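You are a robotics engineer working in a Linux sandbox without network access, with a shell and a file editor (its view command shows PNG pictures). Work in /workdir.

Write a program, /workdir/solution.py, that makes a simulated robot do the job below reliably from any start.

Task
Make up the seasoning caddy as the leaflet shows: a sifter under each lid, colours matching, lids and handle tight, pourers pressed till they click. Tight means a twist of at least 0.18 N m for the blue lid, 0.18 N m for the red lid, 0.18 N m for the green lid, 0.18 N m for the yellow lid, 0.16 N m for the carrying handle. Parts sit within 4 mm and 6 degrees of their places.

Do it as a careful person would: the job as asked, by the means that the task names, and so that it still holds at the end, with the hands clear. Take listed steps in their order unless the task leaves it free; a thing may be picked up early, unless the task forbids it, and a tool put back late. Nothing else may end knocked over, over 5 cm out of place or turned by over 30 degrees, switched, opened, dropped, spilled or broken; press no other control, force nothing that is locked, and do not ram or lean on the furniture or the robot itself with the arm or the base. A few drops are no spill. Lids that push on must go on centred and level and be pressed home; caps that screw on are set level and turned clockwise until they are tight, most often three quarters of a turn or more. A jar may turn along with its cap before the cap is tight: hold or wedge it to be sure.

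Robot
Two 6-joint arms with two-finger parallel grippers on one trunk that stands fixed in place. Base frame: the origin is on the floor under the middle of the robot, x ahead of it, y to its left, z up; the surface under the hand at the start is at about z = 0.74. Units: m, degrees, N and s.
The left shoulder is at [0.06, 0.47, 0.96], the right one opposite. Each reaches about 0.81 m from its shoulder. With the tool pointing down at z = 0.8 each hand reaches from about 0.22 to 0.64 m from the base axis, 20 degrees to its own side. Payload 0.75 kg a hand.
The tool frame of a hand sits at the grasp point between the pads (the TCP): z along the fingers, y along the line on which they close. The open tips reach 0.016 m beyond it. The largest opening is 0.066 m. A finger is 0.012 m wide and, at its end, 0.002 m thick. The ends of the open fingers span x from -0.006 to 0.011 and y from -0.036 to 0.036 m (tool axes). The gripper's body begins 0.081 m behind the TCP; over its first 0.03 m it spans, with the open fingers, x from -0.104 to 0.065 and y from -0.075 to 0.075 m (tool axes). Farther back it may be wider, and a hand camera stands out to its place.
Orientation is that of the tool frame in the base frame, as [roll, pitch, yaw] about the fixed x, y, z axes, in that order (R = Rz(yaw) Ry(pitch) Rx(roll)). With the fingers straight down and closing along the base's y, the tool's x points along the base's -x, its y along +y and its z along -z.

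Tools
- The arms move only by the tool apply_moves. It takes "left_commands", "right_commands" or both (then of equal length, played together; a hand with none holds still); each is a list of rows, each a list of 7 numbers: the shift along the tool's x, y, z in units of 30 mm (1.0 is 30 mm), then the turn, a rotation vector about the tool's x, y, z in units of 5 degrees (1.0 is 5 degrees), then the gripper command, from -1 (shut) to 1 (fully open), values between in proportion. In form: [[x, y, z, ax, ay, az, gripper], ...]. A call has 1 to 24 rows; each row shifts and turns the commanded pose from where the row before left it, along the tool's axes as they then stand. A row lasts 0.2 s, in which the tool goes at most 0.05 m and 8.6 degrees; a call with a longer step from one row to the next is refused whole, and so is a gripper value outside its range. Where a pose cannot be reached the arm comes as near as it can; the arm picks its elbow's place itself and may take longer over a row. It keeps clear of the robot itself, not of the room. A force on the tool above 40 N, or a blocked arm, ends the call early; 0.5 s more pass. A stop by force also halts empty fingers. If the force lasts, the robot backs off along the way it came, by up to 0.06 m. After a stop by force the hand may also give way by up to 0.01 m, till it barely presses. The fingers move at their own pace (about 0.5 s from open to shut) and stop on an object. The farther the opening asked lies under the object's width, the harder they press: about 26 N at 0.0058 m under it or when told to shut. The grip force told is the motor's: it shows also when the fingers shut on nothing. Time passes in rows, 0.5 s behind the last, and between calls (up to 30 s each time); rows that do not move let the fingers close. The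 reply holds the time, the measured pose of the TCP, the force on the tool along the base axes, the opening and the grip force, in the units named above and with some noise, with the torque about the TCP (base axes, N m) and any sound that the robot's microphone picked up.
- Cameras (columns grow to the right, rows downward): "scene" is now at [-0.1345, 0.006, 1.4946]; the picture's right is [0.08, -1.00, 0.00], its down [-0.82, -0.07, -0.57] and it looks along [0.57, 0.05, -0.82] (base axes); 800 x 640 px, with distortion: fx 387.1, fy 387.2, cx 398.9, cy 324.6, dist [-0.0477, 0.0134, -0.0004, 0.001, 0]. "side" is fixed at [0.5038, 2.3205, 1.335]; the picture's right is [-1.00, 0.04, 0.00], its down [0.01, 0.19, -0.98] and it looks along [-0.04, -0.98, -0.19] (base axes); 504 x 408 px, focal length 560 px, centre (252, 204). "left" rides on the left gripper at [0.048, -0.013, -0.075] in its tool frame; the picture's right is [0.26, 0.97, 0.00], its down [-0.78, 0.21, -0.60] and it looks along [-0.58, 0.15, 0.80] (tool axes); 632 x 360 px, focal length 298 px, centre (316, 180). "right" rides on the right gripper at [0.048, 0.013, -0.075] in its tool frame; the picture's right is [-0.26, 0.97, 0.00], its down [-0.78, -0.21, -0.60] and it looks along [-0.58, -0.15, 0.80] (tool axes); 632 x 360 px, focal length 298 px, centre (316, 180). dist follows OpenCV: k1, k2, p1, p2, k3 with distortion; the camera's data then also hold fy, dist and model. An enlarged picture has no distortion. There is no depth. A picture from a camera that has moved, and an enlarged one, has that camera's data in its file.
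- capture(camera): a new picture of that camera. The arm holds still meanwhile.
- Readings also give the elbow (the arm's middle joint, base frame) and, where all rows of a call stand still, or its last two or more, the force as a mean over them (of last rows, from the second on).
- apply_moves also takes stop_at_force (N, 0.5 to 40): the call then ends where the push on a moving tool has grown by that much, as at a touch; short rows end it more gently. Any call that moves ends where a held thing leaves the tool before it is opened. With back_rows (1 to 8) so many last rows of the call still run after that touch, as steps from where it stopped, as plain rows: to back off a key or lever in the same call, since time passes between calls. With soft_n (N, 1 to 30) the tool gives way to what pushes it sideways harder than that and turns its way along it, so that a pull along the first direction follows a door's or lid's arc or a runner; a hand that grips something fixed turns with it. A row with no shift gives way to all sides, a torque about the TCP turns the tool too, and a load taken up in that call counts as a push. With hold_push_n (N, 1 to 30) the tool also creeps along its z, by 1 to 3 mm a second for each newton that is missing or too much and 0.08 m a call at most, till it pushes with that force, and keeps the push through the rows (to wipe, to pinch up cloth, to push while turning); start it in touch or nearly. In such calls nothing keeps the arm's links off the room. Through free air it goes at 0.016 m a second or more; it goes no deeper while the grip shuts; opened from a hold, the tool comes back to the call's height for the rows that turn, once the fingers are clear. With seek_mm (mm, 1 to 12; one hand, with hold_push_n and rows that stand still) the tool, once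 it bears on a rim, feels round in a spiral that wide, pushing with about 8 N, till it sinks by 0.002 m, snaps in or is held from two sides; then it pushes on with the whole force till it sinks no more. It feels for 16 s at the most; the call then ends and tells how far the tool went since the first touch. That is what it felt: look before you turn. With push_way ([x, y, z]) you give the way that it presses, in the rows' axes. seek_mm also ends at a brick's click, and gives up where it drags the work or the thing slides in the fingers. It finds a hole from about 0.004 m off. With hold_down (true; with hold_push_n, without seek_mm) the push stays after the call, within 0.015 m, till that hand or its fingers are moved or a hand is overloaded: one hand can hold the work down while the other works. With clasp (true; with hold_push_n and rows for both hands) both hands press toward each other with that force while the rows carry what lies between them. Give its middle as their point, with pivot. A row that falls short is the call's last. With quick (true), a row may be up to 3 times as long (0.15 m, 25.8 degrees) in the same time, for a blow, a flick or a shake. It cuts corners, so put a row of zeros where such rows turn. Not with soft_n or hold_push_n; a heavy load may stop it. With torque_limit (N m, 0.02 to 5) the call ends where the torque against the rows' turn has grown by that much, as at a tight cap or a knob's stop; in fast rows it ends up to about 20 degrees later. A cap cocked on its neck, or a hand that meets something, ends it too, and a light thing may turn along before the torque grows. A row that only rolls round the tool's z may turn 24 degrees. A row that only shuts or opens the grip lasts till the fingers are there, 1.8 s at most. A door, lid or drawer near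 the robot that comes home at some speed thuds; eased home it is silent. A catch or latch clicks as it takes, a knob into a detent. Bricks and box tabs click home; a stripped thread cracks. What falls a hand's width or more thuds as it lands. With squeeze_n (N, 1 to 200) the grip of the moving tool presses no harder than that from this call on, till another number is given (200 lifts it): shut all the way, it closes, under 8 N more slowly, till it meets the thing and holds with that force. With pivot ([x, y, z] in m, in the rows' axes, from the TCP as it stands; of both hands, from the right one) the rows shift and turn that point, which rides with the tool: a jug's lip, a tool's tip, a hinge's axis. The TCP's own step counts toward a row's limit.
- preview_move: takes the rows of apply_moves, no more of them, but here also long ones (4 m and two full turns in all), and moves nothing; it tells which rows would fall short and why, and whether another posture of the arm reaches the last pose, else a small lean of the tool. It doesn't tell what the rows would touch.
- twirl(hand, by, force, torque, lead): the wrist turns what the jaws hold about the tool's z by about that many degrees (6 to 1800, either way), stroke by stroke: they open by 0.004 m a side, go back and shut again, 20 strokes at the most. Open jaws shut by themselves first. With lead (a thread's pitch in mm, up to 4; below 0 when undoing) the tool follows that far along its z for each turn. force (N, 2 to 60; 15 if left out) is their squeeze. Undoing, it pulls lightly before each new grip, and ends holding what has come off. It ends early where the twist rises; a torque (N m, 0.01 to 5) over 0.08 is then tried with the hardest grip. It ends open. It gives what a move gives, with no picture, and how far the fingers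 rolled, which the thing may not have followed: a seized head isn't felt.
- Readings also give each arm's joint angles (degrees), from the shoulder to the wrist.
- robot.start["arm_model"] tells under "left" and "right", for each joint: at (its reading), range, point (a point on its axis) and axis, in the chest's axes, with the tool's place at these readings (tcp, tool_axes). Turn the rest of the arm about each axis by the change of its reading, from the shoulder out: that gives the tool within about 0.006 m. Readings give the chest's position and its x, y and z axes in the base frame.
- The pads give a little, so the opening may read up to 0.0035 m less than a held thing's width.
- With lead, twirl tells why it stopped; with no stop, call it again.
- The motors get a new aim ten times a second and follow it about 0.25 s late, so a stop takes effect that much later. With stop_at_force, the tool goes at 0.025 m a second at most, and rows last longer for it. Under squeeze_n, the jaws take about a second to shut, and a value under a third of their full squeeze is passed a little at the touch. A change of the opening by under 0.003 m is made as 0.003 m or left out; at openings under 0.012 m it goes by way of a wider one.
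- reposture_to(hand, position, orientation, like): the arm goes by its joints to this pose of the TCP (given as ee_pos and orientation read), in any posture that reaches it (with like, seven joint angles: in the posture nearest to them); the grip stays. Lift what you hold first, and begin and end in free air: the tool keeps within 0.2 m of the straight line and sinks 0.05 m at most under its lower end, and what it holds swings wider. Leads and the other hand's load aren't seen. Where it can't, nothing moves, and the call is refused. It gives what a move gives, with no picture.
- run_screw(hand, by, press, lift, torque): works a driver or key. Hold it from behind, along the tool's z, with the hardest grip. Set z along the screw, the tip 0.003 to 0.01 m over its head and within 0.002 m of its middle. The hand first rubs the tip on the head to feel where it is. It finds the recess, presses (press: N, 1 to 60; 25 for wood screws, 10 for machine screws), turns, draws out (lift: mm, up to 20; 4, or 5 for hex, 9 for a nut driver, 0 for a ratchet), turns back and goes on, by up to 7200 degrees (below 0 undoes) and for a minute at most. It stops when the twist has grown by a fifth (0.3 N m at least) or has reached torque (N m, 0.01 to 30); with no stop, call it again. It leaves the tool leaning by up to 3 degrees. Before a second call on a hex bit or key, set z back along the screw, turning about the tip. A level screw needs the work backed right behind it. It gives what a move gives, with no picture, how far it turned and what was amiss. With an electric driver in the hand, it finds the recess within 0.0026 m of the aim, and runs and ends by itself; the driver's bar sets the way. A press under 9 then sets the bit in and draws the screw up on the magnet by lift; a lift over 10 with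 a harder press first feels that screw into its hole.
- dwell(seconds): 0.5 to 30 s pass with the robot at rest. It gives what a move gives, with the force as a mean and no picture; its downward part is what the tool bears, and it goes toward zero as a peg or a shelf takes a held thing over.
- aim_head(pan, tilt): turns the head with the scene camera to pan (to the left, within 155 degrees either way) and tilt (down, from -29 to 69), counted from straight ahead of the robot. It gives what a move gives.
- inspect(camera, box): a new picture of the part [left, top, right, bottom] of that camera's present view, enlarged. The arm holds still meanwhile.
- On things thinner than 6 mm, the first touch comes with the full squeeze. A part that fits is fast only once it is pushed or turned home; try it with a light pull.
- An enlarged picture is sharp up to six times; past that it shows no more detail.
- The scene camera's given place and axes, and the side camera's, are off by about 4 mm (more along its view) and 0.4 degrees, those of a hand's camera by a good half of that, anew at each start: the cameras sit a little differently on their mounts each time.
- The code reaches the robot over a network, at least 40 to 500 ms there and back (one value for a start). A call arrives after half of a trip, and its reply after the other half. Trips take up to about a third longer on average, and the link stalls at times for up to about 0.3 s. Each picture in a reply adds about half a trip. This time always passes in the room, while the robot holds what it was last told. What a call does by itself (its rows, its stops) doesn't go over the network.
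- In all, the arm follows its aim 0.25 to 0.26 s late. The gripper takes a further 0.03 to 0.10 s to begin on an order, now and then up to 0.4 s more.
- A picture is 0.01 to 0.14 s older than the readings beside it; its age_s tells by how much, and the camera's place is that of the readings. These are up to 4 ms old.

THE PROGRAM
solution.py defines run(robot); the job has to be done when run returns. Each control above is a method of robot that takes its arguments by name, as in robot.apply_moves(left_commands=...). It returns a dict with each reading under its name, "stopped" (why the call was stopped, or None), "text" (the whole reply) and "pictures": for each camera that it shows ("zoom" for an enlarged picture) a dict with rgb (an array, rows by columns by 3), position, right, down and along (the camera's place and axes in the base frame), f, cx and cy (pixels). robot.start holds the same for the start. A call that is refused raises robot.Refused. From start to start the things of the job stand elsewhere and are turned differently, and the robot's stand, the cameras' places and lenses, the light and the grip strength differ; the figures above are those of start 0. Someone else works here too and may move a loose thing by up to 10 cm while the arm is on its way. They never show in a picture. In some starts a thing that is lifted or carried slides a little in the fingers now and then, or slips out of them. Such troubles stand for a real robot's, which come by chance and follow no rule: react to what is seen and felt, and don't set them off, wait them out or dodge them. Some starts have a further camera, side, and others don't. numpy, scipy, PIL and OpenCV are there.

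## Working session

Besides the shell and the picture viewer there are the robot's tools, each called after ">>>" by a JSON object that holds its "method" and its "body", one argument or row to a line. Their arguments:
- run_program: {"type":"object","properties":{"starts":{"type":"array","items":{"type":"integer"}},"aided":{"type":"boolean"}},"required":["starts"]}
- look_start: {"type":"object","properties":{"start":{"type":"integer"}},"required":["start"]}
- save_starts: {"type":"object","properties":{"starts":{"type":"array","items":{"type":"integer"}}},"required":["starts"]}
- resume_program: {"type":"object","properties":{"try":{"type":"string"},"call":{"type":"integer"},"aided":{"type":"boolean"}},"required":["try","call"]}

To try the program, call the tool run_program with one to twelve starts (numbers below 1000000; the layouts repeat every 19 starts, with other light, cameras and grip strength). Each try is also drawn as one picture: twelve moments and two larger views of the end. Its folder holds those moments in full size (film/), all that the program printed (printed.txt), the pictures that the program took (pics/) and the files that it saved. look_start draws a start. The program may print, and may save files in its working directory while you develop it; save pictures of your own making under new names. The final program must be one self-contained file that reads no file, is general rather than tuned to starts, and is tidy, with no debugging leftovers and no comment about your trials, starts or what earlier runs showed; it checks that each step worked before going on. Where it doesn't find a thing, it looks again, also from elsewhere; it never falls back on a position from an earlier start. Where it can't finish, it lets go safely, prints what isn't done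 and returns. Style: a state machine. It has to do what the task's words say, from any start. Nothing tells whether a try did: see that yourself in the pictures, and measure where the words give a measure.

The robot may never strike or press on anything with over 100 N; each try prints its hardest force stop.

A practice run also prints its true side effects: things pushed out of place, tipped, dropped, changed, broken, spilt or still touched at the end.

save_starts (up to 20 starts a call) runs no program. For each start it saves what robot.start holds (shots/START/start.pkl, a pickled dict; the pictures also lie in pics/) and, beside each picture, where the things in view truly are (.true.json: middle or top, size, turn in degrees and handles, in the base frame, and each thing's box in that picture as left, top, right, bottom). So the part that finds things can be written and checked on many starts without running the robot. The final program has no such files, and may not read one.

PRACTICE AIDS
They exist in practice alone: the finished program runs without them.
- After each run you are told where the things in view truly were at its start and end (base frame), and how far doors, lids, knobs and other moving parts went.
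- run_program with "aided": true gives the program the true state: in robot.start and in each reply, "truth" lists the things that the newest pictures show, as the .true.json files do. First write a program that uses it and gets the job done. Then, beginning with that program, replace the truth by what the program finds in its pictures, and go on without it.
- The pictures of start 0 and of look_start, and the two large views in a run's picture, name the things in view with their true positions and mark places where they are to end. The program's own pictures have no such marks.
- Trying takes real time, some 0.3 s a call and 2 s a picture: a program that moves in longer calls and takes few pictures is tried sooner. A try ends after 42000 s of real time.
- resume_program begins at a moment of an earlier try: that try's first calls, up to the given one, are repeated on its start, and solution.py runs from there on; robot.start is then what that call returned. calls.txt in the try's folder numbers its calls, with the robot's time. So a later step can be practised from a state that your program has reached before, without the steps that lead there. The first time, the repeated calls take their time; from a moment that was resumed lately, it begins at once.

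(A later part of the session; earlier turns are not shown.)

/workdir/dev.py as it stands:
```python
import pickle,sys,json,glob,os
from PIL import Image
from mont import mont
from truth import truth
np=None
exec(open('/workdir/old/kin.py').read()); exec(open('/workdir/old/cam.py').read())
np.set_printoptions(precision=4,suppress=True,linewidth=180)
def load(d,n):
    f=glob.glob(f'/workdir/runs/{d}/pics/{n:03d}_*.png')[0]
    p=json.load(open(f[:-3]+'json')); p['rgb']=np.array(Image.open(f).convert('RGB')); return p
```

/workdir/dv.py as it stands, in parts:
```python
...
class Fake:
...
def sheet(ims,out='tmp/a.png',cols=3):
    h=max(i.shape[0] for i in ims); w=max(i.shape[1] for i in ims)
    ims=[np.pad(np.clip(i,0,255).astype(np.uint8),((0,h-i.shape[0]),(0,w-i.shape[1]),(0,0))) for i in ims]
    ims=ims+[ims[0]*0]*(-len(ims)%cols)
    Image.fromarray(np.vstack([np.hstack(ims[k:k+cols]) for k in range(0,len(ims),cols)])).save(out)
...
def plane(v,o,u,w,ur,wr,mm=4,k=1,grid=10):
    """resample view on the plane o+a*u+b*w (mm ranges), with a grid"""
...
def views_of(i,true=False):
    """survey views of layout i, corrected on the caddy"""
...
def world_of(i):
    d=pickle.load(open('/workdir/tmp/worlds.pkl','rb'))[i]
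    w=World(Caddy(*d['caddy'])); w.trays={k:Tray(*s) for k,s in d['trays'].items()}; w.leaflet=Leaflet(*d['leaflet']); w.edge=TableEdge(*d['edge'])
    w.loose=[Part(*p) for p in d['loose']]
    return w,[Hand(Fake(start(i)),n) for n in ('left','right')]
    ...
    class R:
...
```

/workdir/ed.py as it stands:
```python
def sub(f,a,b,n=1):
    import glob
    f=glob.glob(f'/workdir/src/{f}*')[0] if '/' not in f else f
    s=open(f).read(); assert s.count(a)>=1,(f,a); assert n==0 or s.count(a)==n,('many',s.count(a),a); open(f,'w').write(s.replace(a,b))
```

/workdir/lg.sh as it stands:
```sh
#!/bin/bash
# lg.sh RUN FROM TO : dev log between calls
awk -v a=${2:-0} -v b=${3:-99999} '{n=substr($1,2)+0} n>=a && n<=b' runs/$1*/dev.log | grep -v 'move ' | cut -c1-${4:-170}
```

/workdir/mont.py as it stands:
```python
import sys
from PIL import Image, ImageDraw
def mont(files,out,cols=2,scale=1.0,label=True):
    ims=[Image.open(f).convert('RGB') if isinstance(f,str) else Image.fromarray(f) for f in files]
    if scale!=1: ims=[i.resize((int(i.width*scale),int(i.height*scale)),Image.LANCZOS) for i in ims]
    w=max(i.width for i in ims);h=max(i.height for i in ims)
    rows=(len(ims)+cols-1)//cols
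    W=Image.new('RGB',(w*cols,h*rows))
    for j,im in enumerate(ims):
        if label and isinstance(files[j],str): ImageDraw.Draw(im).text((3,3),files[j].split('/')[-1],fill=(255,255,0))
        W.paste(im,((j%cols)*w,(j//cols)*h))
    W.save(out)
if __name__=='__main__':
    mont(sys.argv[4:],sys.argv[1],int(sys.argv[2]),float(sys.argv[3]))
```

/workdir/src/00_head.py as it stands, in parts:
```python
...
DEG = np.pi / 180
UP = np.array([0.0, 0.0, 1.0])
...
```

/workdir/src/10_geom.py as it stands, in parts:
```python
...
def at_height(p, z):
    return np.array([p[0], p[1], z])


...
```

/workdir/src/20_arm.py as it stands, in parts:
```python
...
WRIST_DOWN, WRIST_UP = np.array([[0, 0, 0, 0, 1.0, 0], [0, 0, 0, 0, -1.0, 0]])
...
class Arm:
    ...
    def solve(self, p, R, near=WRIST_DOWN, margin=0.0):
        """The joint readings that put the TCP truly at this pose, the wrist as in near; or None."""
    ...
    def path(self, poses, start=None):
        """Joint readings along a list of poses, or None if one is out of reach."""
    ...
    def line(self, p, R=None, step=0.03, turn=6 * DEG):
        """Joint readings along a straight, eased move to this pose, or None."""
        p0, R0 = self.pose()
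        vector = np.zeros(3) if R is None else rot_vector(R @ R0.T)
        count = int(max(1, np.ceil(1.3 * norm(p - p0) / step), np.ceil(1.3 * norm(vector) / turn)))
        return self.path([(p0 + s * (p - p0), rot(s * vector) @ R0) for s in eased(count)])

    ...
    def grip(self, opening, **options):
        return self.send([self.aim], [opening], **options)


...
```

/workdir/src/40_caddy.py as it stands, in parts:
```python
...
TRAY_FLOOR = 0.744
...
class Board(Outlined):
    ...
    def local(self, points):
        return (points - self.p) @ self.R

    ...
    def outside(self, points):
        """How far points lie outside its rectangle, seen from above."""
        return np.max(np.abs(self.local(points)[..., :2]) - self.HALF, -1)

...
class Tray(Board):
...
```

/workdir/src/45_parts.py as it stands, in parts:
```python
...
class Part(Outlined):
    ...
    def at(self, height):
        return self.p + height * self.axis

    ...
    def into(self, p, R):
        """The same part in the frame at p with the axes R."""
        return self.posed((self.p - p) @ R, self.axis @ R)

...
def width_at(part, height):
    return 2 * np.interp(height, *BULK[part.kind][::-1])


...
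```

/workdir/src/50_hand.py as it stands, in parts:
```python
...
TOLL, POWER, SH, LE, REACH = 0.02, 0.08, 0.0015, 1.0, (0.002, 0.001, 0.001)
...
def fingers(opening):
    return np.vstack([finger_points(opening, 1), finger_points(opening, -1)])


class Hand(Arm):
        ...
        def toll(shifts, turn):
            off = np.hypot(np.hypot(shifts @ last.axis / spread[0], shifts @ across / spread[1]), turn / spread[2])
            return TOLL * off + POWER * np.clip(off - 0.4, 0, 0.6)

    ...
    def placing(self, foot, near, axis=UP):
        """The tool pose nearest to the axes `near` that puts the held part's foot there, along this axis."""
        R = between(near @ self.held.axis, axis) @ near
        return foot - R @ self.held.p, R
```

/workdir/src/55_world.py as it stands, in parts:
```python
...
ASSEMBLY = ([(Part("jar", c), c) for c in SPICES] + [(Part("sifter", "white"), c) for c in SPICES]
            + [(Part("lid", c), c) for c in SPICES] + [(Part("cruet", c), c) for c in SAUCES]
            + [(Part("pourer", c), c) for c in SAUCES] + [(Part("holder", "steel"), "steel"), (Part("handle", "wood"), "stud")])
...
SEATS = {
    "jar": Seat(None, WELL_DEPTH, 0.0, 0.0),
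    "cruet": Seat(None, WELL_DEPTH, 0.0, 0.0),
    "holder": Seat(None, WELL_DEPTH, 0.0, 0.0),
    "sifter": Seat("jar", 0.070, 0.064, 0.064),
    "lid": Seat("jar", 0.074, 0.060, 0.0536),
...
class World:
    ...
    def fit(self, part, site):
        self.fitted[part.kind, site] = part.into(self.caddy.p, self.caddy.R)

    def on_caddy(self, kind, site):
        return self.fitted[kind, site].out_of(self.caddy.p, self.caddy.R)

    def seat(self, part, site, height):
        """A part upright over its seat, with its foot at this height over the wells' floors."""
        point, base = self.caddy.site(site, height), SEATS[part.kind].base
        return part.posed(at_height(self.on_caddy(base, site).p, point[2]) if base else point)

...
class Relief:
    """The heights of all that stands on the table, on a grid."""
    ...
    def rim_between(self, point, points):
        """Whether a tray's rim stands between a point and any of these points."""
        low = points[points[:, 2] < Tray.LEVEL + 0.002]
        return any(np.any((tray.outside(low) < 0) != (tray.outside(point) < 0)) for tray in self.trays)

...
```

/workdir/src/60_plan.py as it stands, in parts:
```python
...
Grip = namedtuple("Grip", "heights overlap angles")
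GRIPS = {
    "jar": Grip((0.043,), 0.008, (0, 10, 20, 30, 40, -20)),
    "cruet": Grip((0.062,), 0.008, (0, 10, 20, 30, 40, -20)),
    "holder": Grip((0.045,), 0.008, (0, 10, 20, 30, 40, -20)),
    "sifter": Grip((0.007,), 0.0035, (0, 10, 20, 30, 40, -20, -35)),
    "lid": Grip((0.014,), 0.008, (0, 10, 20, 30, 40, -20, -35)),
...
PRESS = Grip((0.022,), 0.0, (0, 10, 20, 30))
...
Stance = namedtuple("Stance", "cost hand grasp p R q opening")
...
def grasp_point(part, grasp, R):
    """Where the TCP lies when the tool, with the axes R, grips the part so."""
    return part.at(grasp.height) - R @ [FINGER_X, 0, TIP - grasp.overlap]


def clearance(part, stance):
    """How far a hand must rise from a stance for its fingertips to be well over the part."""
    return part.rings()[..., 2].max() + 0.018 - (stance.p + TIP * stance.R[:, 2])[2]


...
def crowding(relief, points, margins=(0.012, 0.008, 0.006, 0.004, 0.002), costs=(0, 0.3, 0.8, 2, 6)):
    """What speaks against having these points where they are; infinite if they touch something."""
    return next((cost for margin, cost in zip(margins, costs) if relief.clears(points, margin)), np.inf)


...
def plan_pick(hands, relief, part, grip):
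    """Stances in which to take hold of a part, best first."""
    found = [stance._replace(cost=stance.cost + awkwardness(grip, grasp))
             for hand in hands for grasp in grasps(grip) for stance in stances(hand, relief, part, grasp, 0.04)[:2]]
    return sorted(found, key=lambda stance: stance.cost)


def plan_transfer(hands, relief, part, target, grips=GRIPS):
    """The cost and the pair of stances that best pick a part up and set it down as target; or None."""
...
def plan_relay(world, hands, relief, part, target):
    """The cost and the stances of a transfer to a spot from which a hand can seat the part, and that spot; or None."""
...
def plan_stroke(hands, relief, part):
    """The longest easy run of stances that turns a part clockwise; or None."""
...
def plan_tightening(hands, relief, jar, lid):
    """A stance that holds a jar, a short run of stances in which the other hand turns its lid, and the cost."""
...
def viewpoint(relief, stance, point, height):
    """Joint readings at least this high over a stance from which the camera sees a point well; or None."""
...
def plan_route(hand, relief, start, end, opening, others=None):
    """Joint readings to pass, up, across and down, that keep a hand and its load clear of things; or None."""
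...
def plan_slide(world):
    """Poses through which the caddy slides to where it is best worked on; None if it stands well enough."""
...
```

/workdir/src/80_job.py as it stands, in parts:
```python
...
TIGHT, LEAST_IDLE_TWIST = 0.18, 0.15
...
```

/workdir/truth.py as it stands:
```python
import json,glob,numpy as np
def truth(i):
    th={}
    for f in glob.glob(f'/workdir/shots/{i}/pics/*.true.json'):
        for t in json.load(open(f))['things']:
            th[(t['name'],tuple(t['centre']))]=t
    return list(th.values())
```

View /workdir/tmp/a.png

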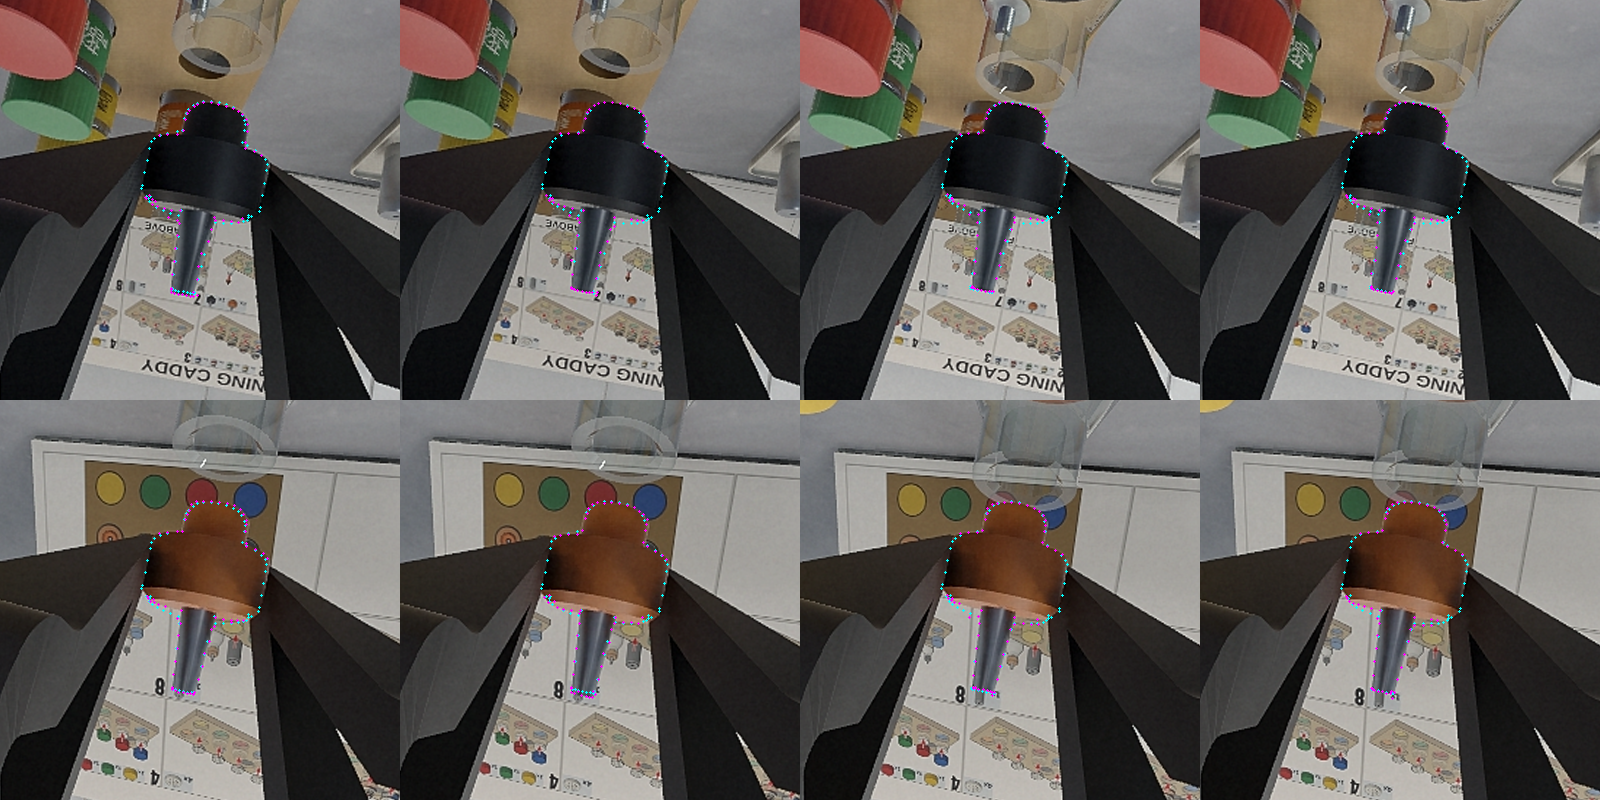

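```bash
cd /workdir && python3 - <<'E'
from ed import sub
sub('50','''TOLL, POWER, SH, LE, REACH = 0.02, 0.08, 0.0015, 1.0, (0.002, 0.001, 0.001)
''','')
sub('50','''            return TOLL * off + POWER * np.clip(off - 0.4, 0, 0.6)''','''            return 0.02 * off + 0.08 * np.clip(off - 0.4, 0, 0.6)''')
sub('50','''        def toll(shifts, turn):
''','''        def toll(shifts, turn):
            """How much plainer the part must show for such a slide to be believed."""
''')
sub('50','''R * [SH, 0.0007, SH], R * [1, LE, 1] * DEG, REACH)[0] for start in starts]''','''R * [0.0015, 0.0007, 0.0015], R * DEG, (0.002, 0.001, 0.001))[0] for start in starts]''')
E
./lg.sh 044_start47 700 800 200 | head -5; grep -n TROUBLE runs/044*/dev.log
```

```text
runs/044_start38/dev.log:104:[482 894s] TROUBLE tighten red lid it does not come tight
runs/044_start38/dev.log:140:[649 1238s] TROUBLE tighten green lid the green lid is not seen on its seat
runs/044_start38/dev.log:151:[685 1317s] TROUBLE tighten green lid the green lid is not seen on its seat
runs/044_start38/dev.log:162:[720 1397s] TROUBLE tighten green lid the green lid is not seen on its seat
runs/044_start38/dev.log:178:[792 1529s] TROUBLE tighten green lid it does not come tight
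runs/044_start38/dev.log:184:[805 1552s] TROUBLE screw green lid the green lid is not seen on its seat
runs/044_start38/dev.log:190:[817 1573s] TROUBLE screw green lid the green lid is not seen on its seat
runs/044_start39/dev.log:29:[145 240s] TROUBLE fetch yellow jar the left camera does not see it where it was
runs/044_start42/dev.log:6:[69 137s] TROUBLE fetch blue jar the left camera does not see it where it was
runs/044_start42/dev.log:12:[80 153s] TROUBLE fetch blue jar the left camera does not see it where it was
runs/044_start42/dev.log:34:[146 249s] TROUBLE place green jar the green jar is not made out in the left hand
runs/044_start42/dev.log:42:[168 282s] TROUBLE place green jar the green jar is not made out in the left hand
runs/044_start42/dev.log:78:[309 468s] TROUBLE place sifter on the red jar the right camera does not make out the caddy
runs/044_start42/dev.log:147:[640 1085s] TROUBLE tighten red lid it does not come tight
runs/044_start42/dev.log:166:[717 1236s] TROUBLE fetch green lid the right camera does not see it where it was
runs/044_start42/dev.log:172:[729 1255s] TROUBLE fetch green lid the right camera does not see it where it was
runs/044_start42/dev.log:180:[748 1285s] TROUBLE place green lid the green lid is not made out in the right hand
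runs/044_start42/dev.log:192:[791 1358s] TROUBLE screw green lid the green lid is not seen on its seat
runs/044_start42/dev.log:204:[855 1503s] TROUBLE screw green lid the green lid is not seen on its seat
runs/044_start42/dev.log:210:[868 1526s] TROUBLE screw green lid the green lid is not seen on its seat
runs/044_start47/dev.log:46:[241 404s] TROUBLE place sifter on the red jar the right hand cannot reach
runs/044_start47/dev.log:66:[305 500s] TROUBLE relay sifter on the yellow jar no hand can bring it
runs/044_start47/dev.log:71:[309 504s] TROUBLE relay sifter on the yellow jar no hand can bring it
runs/044_start47/dev.log:76:[313 507s] TROUBLE relay sifter on the yellow jar no hand can bring it
runs/044_start47/dev.log:81:[317 510s] TROUBLE relay sifter on the yellow jar no hand can bring it
runs/044_start47/dev.log:86:[321 513s] TROUBLE relay sifter on the yellow jar no hand can bring it
runs/044_start47/dev.log:91:[325 516s] TROUBLE relay sifter on the yellow jar no hand can bring it
```

```bash
cd /workdir && cat > t8.py <<'E'
from dv import *
def d(s): return '%s%d/%.0f'%(s.hand.name[0],round(s.grasp.angle/DEG),s.cost)
def route(w,hand,part,a,b,tgt,others):
    rel=Relief(w,[part]); hand.q=a.q; hand.held=part.into(a.p,a.R)
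    r=plan_route(hand,rel,hand.solve(a.p+.03*UP,a.R,a.q),hand.solve(b.p+.03*UP,b.R,b.q),width_at(part,a.grasp.height),others); hand.held=None
    return '' if r else '!ROUTE'
def dry(i,show=('jar','cruet','holder'),tight=False):
    w,hands=world_of(i); path=plan_slide(w)
    if path: w.caddy=path[-1]
    t0=time.time(); line=[]
    for p,site in ASSEMBLY:
        S=SEATS[p.kind]; tgt=w.seat(p,site,S.rest); opts=[l for l in w.loose if (l.kind,l.colour)==(p.kind,p.colour)]
        if not opts: line.append('?'+str(p)); w.fit(w.seat(p,site,S.home),site); continue
        best=None
        for part in opts:
            rel=Relief(w,[part]); t=plan_transfer(hands,rel,part,tgt)
            if t and (best is None or t[0]<best[0][0]): best=(t,part)
        s=p.kind[0]+site[0]+':'
        if best:
            t,part=best; s+=d(t[1])+'>%.0f'%t[2].cost+route(w,t[1].hand,part,t[1],t[2],tgt,None)
            if viewpoint(Relief(w),t[1],part.mark,clearance(part,t[1])) is None: s+='!VIEW'
            if t[0]>8: s+='!'
        else:
            for part in opts:
                rel=Relief(w,[part]); r=plan_relay(w,hands,rel,part,tgt)
                if r: break
            s+='RELAY %s %.0f'%(d(r[1]),r[0]) if r else '!NONE'
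        w.loose.remove(part); w.fit(w.seat(p,site,S.home),site)
        rel=Relief(w,[k for k in w.fitted if k[1]==site])
        if p.kind in('lid','handle') and tight:
            run=plan_stroke(hands,rel,tgt); s+=' S%sx%d'%(d(run[0]),len(run)) if run else ' !STROKE'
        if p.kind=='lid' and tight:
            tt=plan_tightening(hands,rel,w.on_caddy('jar',site),w.on_caddy('lid',site)); s+=' T%s,%s=%.0f'%(d(tt[1]),d(tt[2][0]),tt[0]) if tt else ' !TIGHT'
        if p.kind=='pourer' and tight:
            o=plan_pick(hands,rel,w.on_caddy('pourer',site),PRESS); s+=' P'+d(o[0]) if o else ' !PRESS'
        if p.kind in show or '!' in s or 'RELAY' in s: line.append(s)
    print(i,' '.join(line),'%.0fs'%(time.time()-t0),flush=True)
if __name__=='__main__':
    for i in eval(sys.argv[1]): dry(i,*map(eval,sys.argv[2:]))
E
python3 - <<'E'
from ed import sub
sub('60','''    "jar": Grip((0.043,), 0.008, (0, 10, 20, 30, 40, -20)),
    "cruet": Grip((0.062,), 0.008, (0, 10, 20, 30, 40, -20)),
    "holder": Grip((0.045,), 0.008, (0, 10, 20, 30, 40, -20)),''','''    "jar": Grip((0.043,), 0.008, (20, 30, 40, 10)),
    "cruet": Grip((0.062,), 0.008, (20, 30, 40, 10)),
    "holder": Grip((0.045,), 0.008, (20, 30, 40, 10)),''')
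E
(timeout 570 python3 t8.py "range(0,19,2)" > tmp/o1 2>&1 & timeout 570 python3 t8.py "range(1,19,2)" > tmp/o2 2>&1; wait; cat tmp/o1 tmp/o2)
```

```text
0 jb:l20/0>0 jr:l10/0>0 jg:l20/0>0 jy:l20/0>0 cb:l20/0>0 co:l20/0>0 hs:l20/0>0 11s
2 jb:l20/0>0 jr:l20/0>0 jg:l20/0>0 jy:l20/0>0 cb:l20/0>0 co:l20/0>0 hs:l20/0>0 11s
4 jb:l20/0>0 jr:l20/0>0 jg:l20/0>0 jy:l20/0>0 cb:l20/0>0 co:l20/0>0 hs:l20/0>0 hs:RELAY r120/2 4 13s
6 jb:l20/0>0 jr:l20/0>0 jg:l20/0>0 jy:l20/0>0 cb:l20/0>0 co:l20/0>0 hs:l20/0>0 12s
8 jb:l20/0>0 jr:l10/1>0 jg:l20/0>0 jy:l20/0>0 cb:l20/0>0 co:l20/0>0 hs:l20/0>0 12s
10 jb:l20/0>0 jr:l10/0>0 jg:l20/0>0 jy:l20/0>0 cb:l20/0>0 co:l20/0>0 hs:l20/0>0 hs:RELAY r105/1 3 13s
12 jb:l20/0>0 jr:l20/0>0 jg:l20/0>0 jy:l20/0>0 lg:r30/9>0! cb:l20/0>0 co:l20/0>0 hs:l20/0>0 hs:RELAY r105/2 4 11s
14 jb:l20/0>0 jr:l20/0>0 jg:l20/0>0 jy:l20/0>0 cb:l20/0>0 co:l20/0>0 hs:l20/0>0 11s
16 jb:l20/0>0 jr:l20/0>0 jg:l20/0>0 jy:l20/0>0 cb:l20/0>0 co:l20/0>0 hs:l20/0>0 11s
18 jb:l20/0>0 jr:l20/0>0 jg:l20/0>0 jy:l20/0>0 cb:l20/0>0 co:l20/0>0 hs:l20/0>0 10s
1 jb:l20/0>0 jr:l10/0>0 jg:l10/0>0 jy:l20/0>0 cb:l20/0>0 co:l20/0>0 hs:l20/0>0 11s
3 jb:l20/0>0 jr:l20/0>0 jg:l20/0>0 jy:l20/0>0 cb:l20/0>0 co:l20/0>0 hs:l20/0>0 11s
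5 jb:l20/0>0 jr:l10/0>0 jg:l20/0>0 jy:l20/0>0 cb:l20/0>0 co:l20/0>0 hs:l20/0>0 hs:RELAY r90/0 2 14s
7 jb:l20/0>0 jr:l20/0>0 jg:l20/0>0 jy:l20/0>0 cb:l20/0>0 co:l20/0>0 hs:l20/0>0 12s
9 jb:l20/0>0 jr:l20/0>0 jg:l10/0>0 jy:l20/0>0 sy:!NONE cb:l20/0>0 co:l20/0>0 hs:l20/0>0 11s
11 jb:l20/0>0 jr:l10/0>0 jg:l20/0>0 jy:l20/0>0 cb:l20/0>0 co:l20/0>0 hs:l20/0>0 hs:RELAY r105/8 9 13s
13 jb:l20/0>0 jr:l20/0>0 jg:l20/0>0 jy:l20/0>0 cb:l20/0>0 co:l20/0>0 hs:l20/0>0 10s
15 jb:l10/0>0 jr:l20/0>0 jg:l20/0>0 jy:l20/0>0 cb:l20/0>0 co:l20/0>0 hs:l20/0>0 10s
17 jb:l20/0>0 jr:l20/0>0 jg:l20/0>0 jy:l20/0>0 cb:l20/0>0 co:l20/0>0 hs:l20/0>0 hs:RELAY r90/0 2 13s
```

```bash
cd /workdir && python3 - <<'E'
from ed import sub
sub('60','''    """What speaks against a grasp wherever it is made: a lean of the hand, and a hold far from the first choice."""
    angle, first = grasp.angle / DEG, grip.angles[0]
    return abs(abs(angle) - abs(first)) / 25 + ((angle < 0) != (first < 0)) + 40 * abs(grasp.height - grip.heights[0])
''','''    """What speaks against a grasp wherever it is made: how far down it stands among the grip's choices."""
    return 0.4 * grip.angles.index(round(grasp.angle / DEG)) + 0.8 * grip.heights.index(grasp.height)
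''')
sub('60','''# and at which angles in degrees between the fingers and that axis.''','''# and at which angles in degrees between the fingers and that axis. The best choices come first.''')
E
sed -i 's/(20, 30, 40, 10)),/(20, 30, 40, 10, 0)),/' src/60_plan.py
cat > t28.py <<'E'
from dv import *
ims=[]
for i in range(19):
    w,hs=world_of(i); s=''
    for p in w.loose:
        if p.kind in('sifter','lid','jar','cruet','holder'):
            for t in w.trays.values():
                g=(Tray.HALF-np.abs(t.local(p.p)[:2])-p.radius)*1e3
                if g.min()>-5 and g.max()<20: s+=' %s %s'%(p,g.round(1))
    print(i,s)
for i in (9,12):
    vs,cad,T,sh=views_of(i); w,hs=world_of(i); t=w.trays['right']
    ims.append(plane(vs['right'],at_height(t.p,.751),-t.R[:,1],t.R[:,0],(-150,150),(-160,160),2.5,grid=1000))
sheet(ims,cols=2)
E
python3 t28.py
```

```text
0  sifter [ 0.4 19.2]
1  red lid [15.2 13.6]
2  red jar [16.5  8.2]
3  holder [14.5  5.2]
4 
5  yellow jar [8.1 5.9]
6  red jar [2.2 7.4]
7 
8 
9  sifter [4.  6.8]
10  sifter [11.8 16.5] red lid [ 9.6 13. ]
11 
12  red jar [8.8 9.5] green lid [4.2 5.7]
13 
14  red jar [1.4 9.1]
15  red lid [8.1 9.4]
16  sifter [12.  18.2]
17 
18 
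```

View /workdir/tmp/a.png

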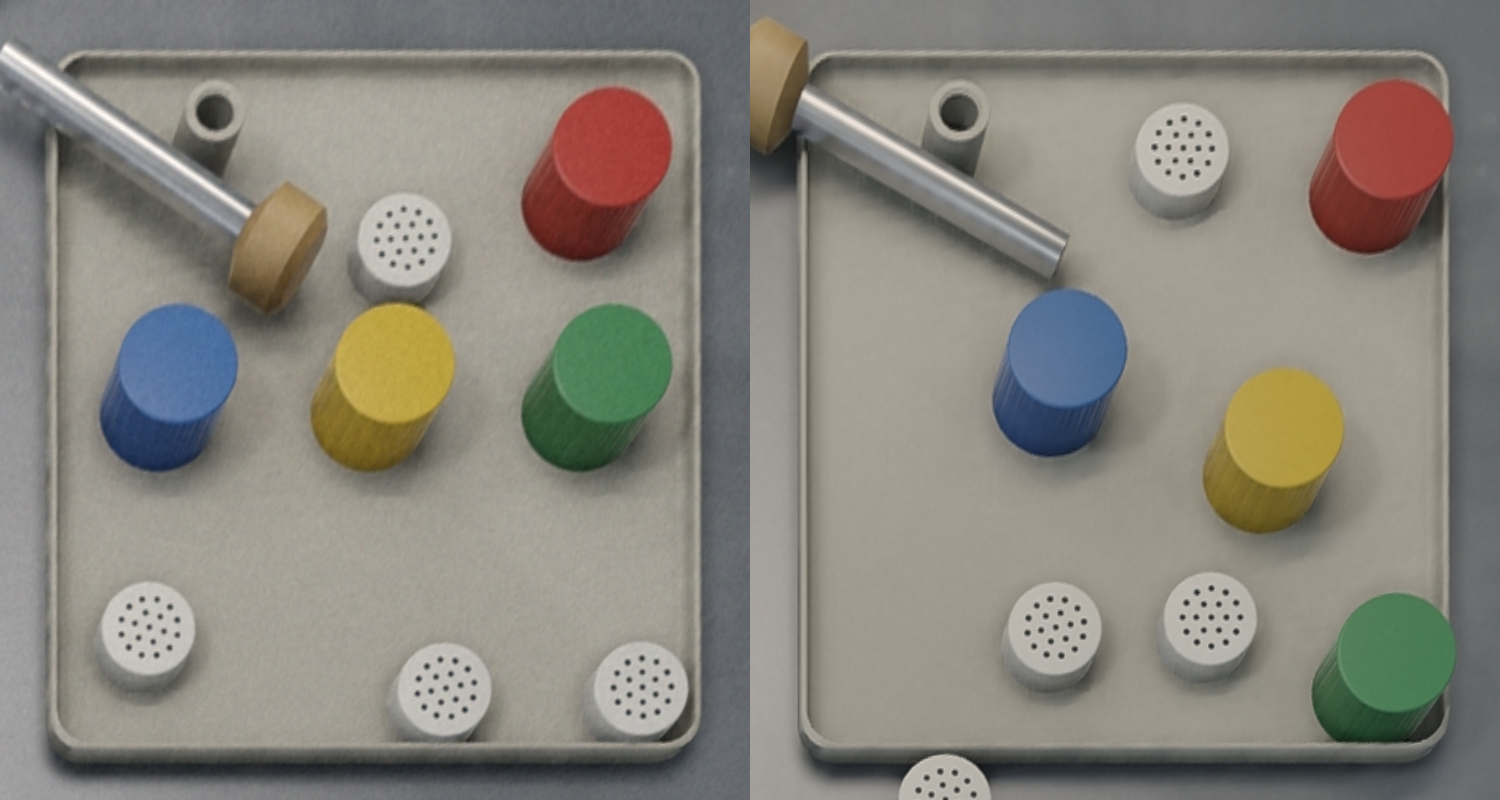

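```bash
cd /workdir && grep -v "  caddy scene" runs/044_start38/dev.log | sed -n 62,110p | cut -c1-190; grep -A7 "checkpoint tighten" runs/044_start39/dev.log | grep -v "caddy scene" | cut -c1-190
```

```text
[329 591s]   seated blue lid [-0.34  0.5   1.28] [ 0.01 -0.08] plain 0.86 TRUE-est [ 7.8  2.1 -0.2] tilt 0/0
[329 591s] checkpoint tighten blue lid
[332 601s]   seated blue lid [-0.11  0.25 -1.03] [ 0.28 -0.54] plain 0.99 TRUE-est [7.8 2.  0.8] tilt 0/1
[340 615s]   seated blue lid [-0.63  1.89  0.76] [-0.17 -0.09] plain 0.96 TRUE-est [8.6 1.2 0.1] tilt 0/0
[340 615s]   turn left tilt 30 x5 open 63 to go 1.0 0.0
[350 627s]     ease Fz 1.4 twists [0.09 0.77]
[357 635s]     ease Fz 1.3 twists [0.6]
[362 640s]   seated blue lid [0.44 1.17 0.6 ] [-0.11  0.31] plain 0.94 TRUE-est [9.5 0.8 0.8] tilt 1/0
[372 661s] checkpoint fetch red lid
[374 667s]   refind red lid [ 0.11  0.36 -0.58] turn 0 plain 0.94 TRUE-est [8.6 1.5 0.5] tilt 0/0
[380 674s] checkpoint place red lid
[382 680s]   load red lid shift [-1.94  0.08  0.14] axis [ 0.23 -0.17  0.  ] clar 0.83 w 45.8 TRUE-est [8.1 2.1 0.7] tilt 1/1 
[384 681s]   load red lid shift [-0.02  0.06 -0.06] axis [ 0.28 -0.01  0.  ] clar 0.81 w 45.8 TRUE-est [ 7.9  2.3 -0. ] tilt 1/1 
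[390 687s]   seated red lid [ 0.48 -0.36  0.73] [-0.1   0.29] plain 0.92 TRUE-est [ 8.2  2.2 -0. ] tilt 0/0
[390 687s] checkpoint screw red lid
[396 706s]   seated red lid [0.08 0.04 0.83] [-0.15  0.05] plain 0.92 TRUE-est [ 7.9  2.4 -0.1] tilt 0/0
[396 706s]   turn left tilt 0 x45 open 63 to go 7.2 9.0
[406 726s]     ease Fz 7.6 twists []
[415 752s]     ease Fz 4.8 twists []
[426 780s]     ease Fz 6.2 twists []
[435 805s]     ease Fz 9.8 twists []
[442 824s]   seated red lid [-1.22  0.01  1.49] [-0.28  0.16] plain 0.89 TRUE-est [ 7.3  2.1 -0.4] tilt 0/0
[442 824s] checkpoint tighten red lid
[448 844s]   seated red lid [-0.02  1.13 -1.03] [ 0.05 -0.46] plain 0.90 TRUE-est [7.6 1.2 0.6] tilt 0/0
[457 860s]   seated red lid [0.68 0.3  2.29] [0.27 0.47] plain 0.99 TRUE-est [8.9 0.8 0.4] tilt 0/1
[457 860s]   turn left tilt 40 x5 open 58 to go 2.7 0.0
[466 871s]     ease Fz 3.4 twists [0.16 1.16]
[472 878s]     ease Fz 0.5 twists [0.76]
[477 883s]   seated red lid [1.1  2.66 3.81] [0.08 2.37] plain 0.97 TRUE-est [ 8.7  0.7 -0.1] tilt 3/2
[482 894s] TROUBLE tighten red lid it does not come tight
[482 894s] checkpoint recover red lid
[483 895s]     ease Fz -6.5 twists []
[492 908s] checkpoint screw red lid
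[495 918s]   seated red lid [-0.1  -5.14 -4.78] [-0.32  0.38] plain 0.93 TRUE-est [ 8.2  2.4 -0.3] tilt 0/0
[495 918s]   turn left tilt 0 x46 open 63 to go 1.4 9.0
[505 938s]     ease Fz 8.6 twists []
[513 963s]     ease Fz 8.5 twists []
[520 982s]   seated red lid [-1.63  0.55  1.48] [-0.19  0.18] plain 0.94 TRUE-est [ 8.1  2.2 -0.4] tilt 0/0
[520 982s] checkpoint tighten red lid
[526 1003s]   seated red lid [-0.28  1.08 -1.15] [ 0.01 -0.32] plain 0.90 TRUE-est [8.5 0.9 0.8] tilt 0/0
[534 1017s]   seated red lid [-0.01  0.28  1.27] [-0.08  0.53] plain 1.00 TRUE-est [8.5 1.5 0.5] tilt 0/1
[534 1017s]   turn left tilt 40 x5 open 58 to go 1.6 0.0
[544 1029s]     ease Fz 2.5 twists [0.21 1.04]
[551 1037s]     ease Fz 0.4 twists [0.53]
[556 1043s]   seated red lid [1.54 0.6  1.23] [0.18 0.49] plain 0.98 TRUE-est [9.  0.8 0.6] tilt 0/1
[566 1063s] checkpoint fetch green lid
[568 1069s]   refind green lid [ 0.57  0.05 -0.43] turn 0 plain 0.61 TRUE-est [8.2 1.8 0.1] tilt 0/0
[574 1076s] checkpoint place green lid
[576 1081s]   load green lid shift [-1.17 -0.01  1.76] axis [-0.22  0.09  0.04] clar 0.47 w 45.8 TRUE-est [8.3 1.3 1.4] tilt 0/0 
[337 565s] checkpoint tighten blue lid
[343 584s]   seated blue lid [-0.29  1.   -0.33] [-0.07 -0.58] plain 0.99 TRUE-est [ 2.2 -3.1  0.4] tilt 0/1
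[352 599s]   seated blue lid [ 0.94 -0.25  0.64] [-0.13 -0.07] plain 0.97 TRUE-est [ 2.8 -3.7  0.8] tilt 0/0
[352 599s]   turn left tilt 30 x5 open 63 to go 1.3 0.0
[363 612s]     ease Fz 4.2 twists [0.03 0.6 ]
[371 621s]     ease Fz 2.4 twists [0.24]
[379 630s]     ease Fz 2.9 twists [0.41]
[384 635s]   seated blue lid [ 1.58 -0.46  2.65] [-0.06 -0.28] plain 0.96 TRUE-est [ 3.2 -3.2  0.6] tilt 0/0
--
[468 820s] checkpoint tighten red lid
[474 840s]   caddy hand True [-0.52  2.49 -0.29] [389.88  85.63 351.68]
[474 840s]   seated red lid [ 0.58 -0.3  -0.67] [ 0.02 -0.42] plain 0.94 TRUE-est [ 1.5 -3.9  0.6] tilt 0/0
[483 856s]   seated red lid [ 0.84 -0.17  1.03] [0.09 0.2 ] plain 1.00 TRUE-est [ 2.7 -3.8  0.5] tilt 0/0
[483 856s]   turn left tilt 40 x5 open 58 to go 1.6 0.0
[493 868s]     ease Fz 1.6 twists [0.15 0.89]
[500 876s]     ease Fz 2.3 twists [0.85]
[505 881s]   seated red lid [0.69 0.2  0.88] [0.12 0.42] plain 0.99 TRUE-est [ 2.9 -4.1 -0. ] tilt 1/0
--
[578 1038s] checkpoint tighten green lid
[584 1057s]   seated green lid [-0.21 -0.55 -0.21] [-0.46 -0.45] plain 0.75 TRUE-est [ 1.8 -2.2  0.5] tilt 0/1
[591 1071s]   seated green lid [ 0.7   1.76 -0.03] [-0.32  0.66] plain 0.73 TRUE-est [ 2.2 -3.1  0.5] tilt 0/1
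[591 1071s]   turn left tilt 40 x5 open 63 to go 0.6 0.0
[603 1085s]     ease Fz -0.2 twists [0.17 0.5 ]
[609 1092s]     ease Fz 0.4 twists [0.53]
[614 1096s]   seated green lid [0.92 1.28 0.49] [-0.24  0.37] plain 0.74 TRUE-est [ 2.3 -4.5  0.3] tilt 0/0
--
[710 1277s] checkpoint tighten yellow lid
[716 1296s]   seated yellow lid [0.6  1.51 0.04] [ 0.18 -0.35] plain 0.97 TRUE-est [ 2.4 -5.1  0.7] tilt 0/0
[723 1310s]   seated yellow lid [0.11 0.35 0.62] [-0.14  0.25] plain 1.00 TRUE-est [ 2.4 -4.5  0.1] tilt 0/0
[723 1310s]   turn left tilt 40 x5 open 58 to go 1.0 0.0
[734 1322s]     ease Fz 0.2 twists [0.13 1.19]
[741 1330s]     ease Fz -0.1 twists [0.94]
[746 1336s]   seated yellow lid [0.48 2.88 0.8 ] [0.32 1.74] plain 1.00 TRUE-est [ 1.8 -4.8  0.6] tilt 2/2
```

```bash
cd /workdir && python3 - <<'E'
from ed import sub
# rim grazing
sub('55','''    def rim_between(self, point, points):
        """Whether a tray's rim stands between a point and any of these points."""
        low = points[points[:, 2] < Tray.LEVEL + 0.002]
        return any(np.any((tray.outside(low) < 0) != (tray.outside(point) < 0)) for tray in self.trays)
''','''    def past_rim(self, point, points):
        """How far the low ones among these points reach past the middle of a tray's rim, seen from a point."""
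        low = points[points[:, 2] < Tray.LEVEL + 0.002]
        return max(np.max((tray.outside(low) + RIM / 2) * -np.sign(tray.outside(point)), initial=-1.0) for tray in self.trays)
''')
sub('55','''            heights[outside < -0.004] = TRAY_FLOOR''','''            heights[outside < -RIM - 0.001] = TRAY_FLOOR''')
sub('40','''TRAY_FLOOR = 0.744
''','''TRAY_FLOOR, RIM = 0.744, 0.003
''')
sub('60','''def stance_at(hand, relief, part, grasp, R, rise, near=WRIST_DOWN):
    """The stance in which a hand with the axes R grips a part and can rise straight up; None if it cannot."""
    p = grasp_point(part, grasp, R)
''','''def finger_crowding(relief, point, points):
    """The crowding of fingers that grip at a point. Where there is no other way, they may brush a tray's rim."""
    past = relief.past_rim(point, points)
    cost = crowding(relief, points) if past < 0 else np.inf
    if cost == np.inf and -0.006 < past < RIM / 2 and points[:, 2].min() > TRAY_FLOOR + 0.002:
        return 12 + 1000 * past + crowding(relief, np.maximum(points, (-1, -1, Tray.LEVEL + 0.002)))
    return cost


def stance_at(hand, relief, part, grasp, R, rise, near=WRIST_DOWN):
    """The stance in which a hand with the axes R grips a part and can rise straight up; None if it cannot."""
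    p, R = hand.placing(part.p, R, part.axis) if hand.held else (grasp_point(part, grasp, R), R)
''')
sub('60','''    if cost == np.inf or relief.rim_between(part.at(grasp.height), p + fingers(width + 0.016) @ R.T):
        return None
    extra, opening = min((crowding(relief, p + fingers(width + gap) @ R.T + 0.001 * UP) + penalty, width + gap)
                         for gap, penalty in ((0.016, 0), (0.011, 0.6), (0.007, 2)))
    return Stance(cost + extra, hand, grasp, p, R, q, opening) if extra < np.inf else None
''','''    best = (np.inf, None)
    for gap, penalty in ((0.016, 0), (0.011, 0.6), (0.007, 2)):
        if cost + penalty < best[0]:
            points = p + fingers(width + gap) @ R.T + 0.001 * UP
            best = min(best, (cost + penalty + finger_crowding(relief, part.at(grasp.height), points), width + gap),
                       key=lambda option: option[0])
    return Stance(best[0], hand, grasp, p, R, q, best[1]) if best[1] else None
''')
sub('60','''    "lid": Grip((0.014,), 0.008, (0, 10, 20, 30, 40, -20, -35)),''','''    "lid": Grip((0.014, 0.0175), 0.008, (0, 10, 20, 30, 40, -20, -35)),''')
E
cat > t29.py <<'E'
from dv import *
for i,key in ((9,'sifter'),(12,'lid'),(0,'sifter'),(10,'sifter')):
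    w,hs=world_of(i); w.caddy=(plan_slide(w) or [w.caddy])[-1]
    for p in w.loose:
        if p.kind==key:
            t0=time.time(); rel=Relief(w,[p]); o=plan_pick(hs,rel,p,GRIPS[key])
            print(i,p,[(round(s.cost,1),round(s.grasp.angle/DEG),s.grasp.height,round(s.opening*1e3),round(1e3*max(-.02,rel.past_rim(p.middle,s.p+fingers(s.opening)@s.R.T+.001*UP)),1)) for s in o[:3]],'%.1fs'%(time.time()-t0))
E
python3 t29.py
```

```text
9 sifter [(np.float64(13.7), 0, 0.007, 48, np.float64(1.0)), (np.float64(13.7), 0, 0.007, 48, np.float64(1.0)), (np.float64(14.0), 10, 0.007, 48, np.float64(0.9))] 0.3s
9 sifter [(np.float64(0.1), 0, 0.007, 53, np.float64(-14.7)), (np.float64(0.5), 10, 0.007, 53, np.float64(-14.8)), (np.float64(0.8), 0, 0.007, 53, np.float64(-9.6))] 0.3s
9 sifter [(np.float64(0.1), 0, 0.007, 53, np.float64(-16.3)), (np.float64(0.1), 0, 0.007, 53, np.float64(-15.1)), (np.float64(0.5), 10, 0.007, 53, np.float64(-12.9))] 0.3s
9 sifter [(np.float64(0.2), 0, 0.007, 53, -20.0), (np.float64(0.4), 0, 0.007, 53, -20.0), (np.float64(0.8), 10, 0.007, 53, -20.0)] 0.3s
12 blue lid [(np.float64(0.0), 0, 0.014, 63, -20.0), (np.float64(0.0), 0, 0.014, 63, -20.0), (np.float64(0.4), 10, 0.014, 63, -20.0)] 0.3s
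12 red lid [(np.float64(0.2), 0, 0.014, 63, np.float64(-16.3)), (np.float64(0.3), 0, 0.014, 63, np.float64(-16.7)), (np.float64(0.7), 10, 0.014, 63, np.float64(-16.1))] 0.3s
12 green lid [(np.float64(0.8), 0, 0.0175, 63, -20.0), (np.float64(0.8), 0, 0.0175, 63, -20.0), (np.float64(1.2), 10, 0.0175, 63, -20.0)] 0.4s
12 yellow lid [(np.float64(0.0), 0, 0.014, 63, -20.0), (np.float64(0.0), 0, 0.014, 63, -20.0), (np.float64(0.4), 10, 0.014, 63, -20.0)] 0.4s
0 sifter [(np.float64(0.1), 0, 0.007, 53, np.float64(-18.8)), (np.float64(0.4), 0, 0.007, 53, np.float64(-14.0)), (np.float64(0.7), 10, 0.007, 53, np.float64(-14.1))] 0.3s
0 sifter [(np.float64(0.9), 0, 0.007, 53, np.float64(-9.7)), (np.float64(1.7), 10, 0.007, 53, np.float64(-9.9)), (np.float64(1.8), 0, 0.007, 53, np.float64(-9.7))] 0.3s
0 sifter [(np.float64(2.6), 0, 0.007, 48, np.float64(-9.1)), (np.float64(3.8), 10, 0.007, 48, np.float64(-6.9)), (np.float64(3.8), 10, 0.007, 48, np.float64(-9.1))] 0.3s
0 sifter [(np.float64(0.0), 0, 0.007, 53, -20.0), (np.float64(0.0), 0, 0.007, 53, -20.0), (np.float64(0.4), 10, 0.007, 53, -20.0)] 0.3s
10 sifter [(np.float64(2.6), 0, 0.007, 48, np.float64(-6.8)), (np.float64(2.8), 10, 0.007, 53, np.float64(-5.1)), (np.float64(2.8), 40, 0.007, 53, np.float64(-5.7))] 0.4s
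10 sifter [(np.float64(0.6), 0, 0.007, 53, np.float64(-14.1)), (np.float64(0.7), 0, 0.007, 53, np.float64(-14.1)), (np.float64(1.0), 10, 0.007, 53, np.float64(-14.1))] 0.3s
10 sifter [(np.float64(0.0), 0, 0.007, 53, -20.0), (np.float64(0.0), 0, 0.007, 53, -20.0), (np.float64(0.4), 10, 0.007, 53, -20.0)] 0.3s
10 sifter [(np.float64(0.8), 10, 0.007, 53, -20.0), (np.float64(0.8), 10, 0.007, 53, -20.0), (np.float64(1.2), 20, 0.007, 53, -20.0)] 0.3s
```

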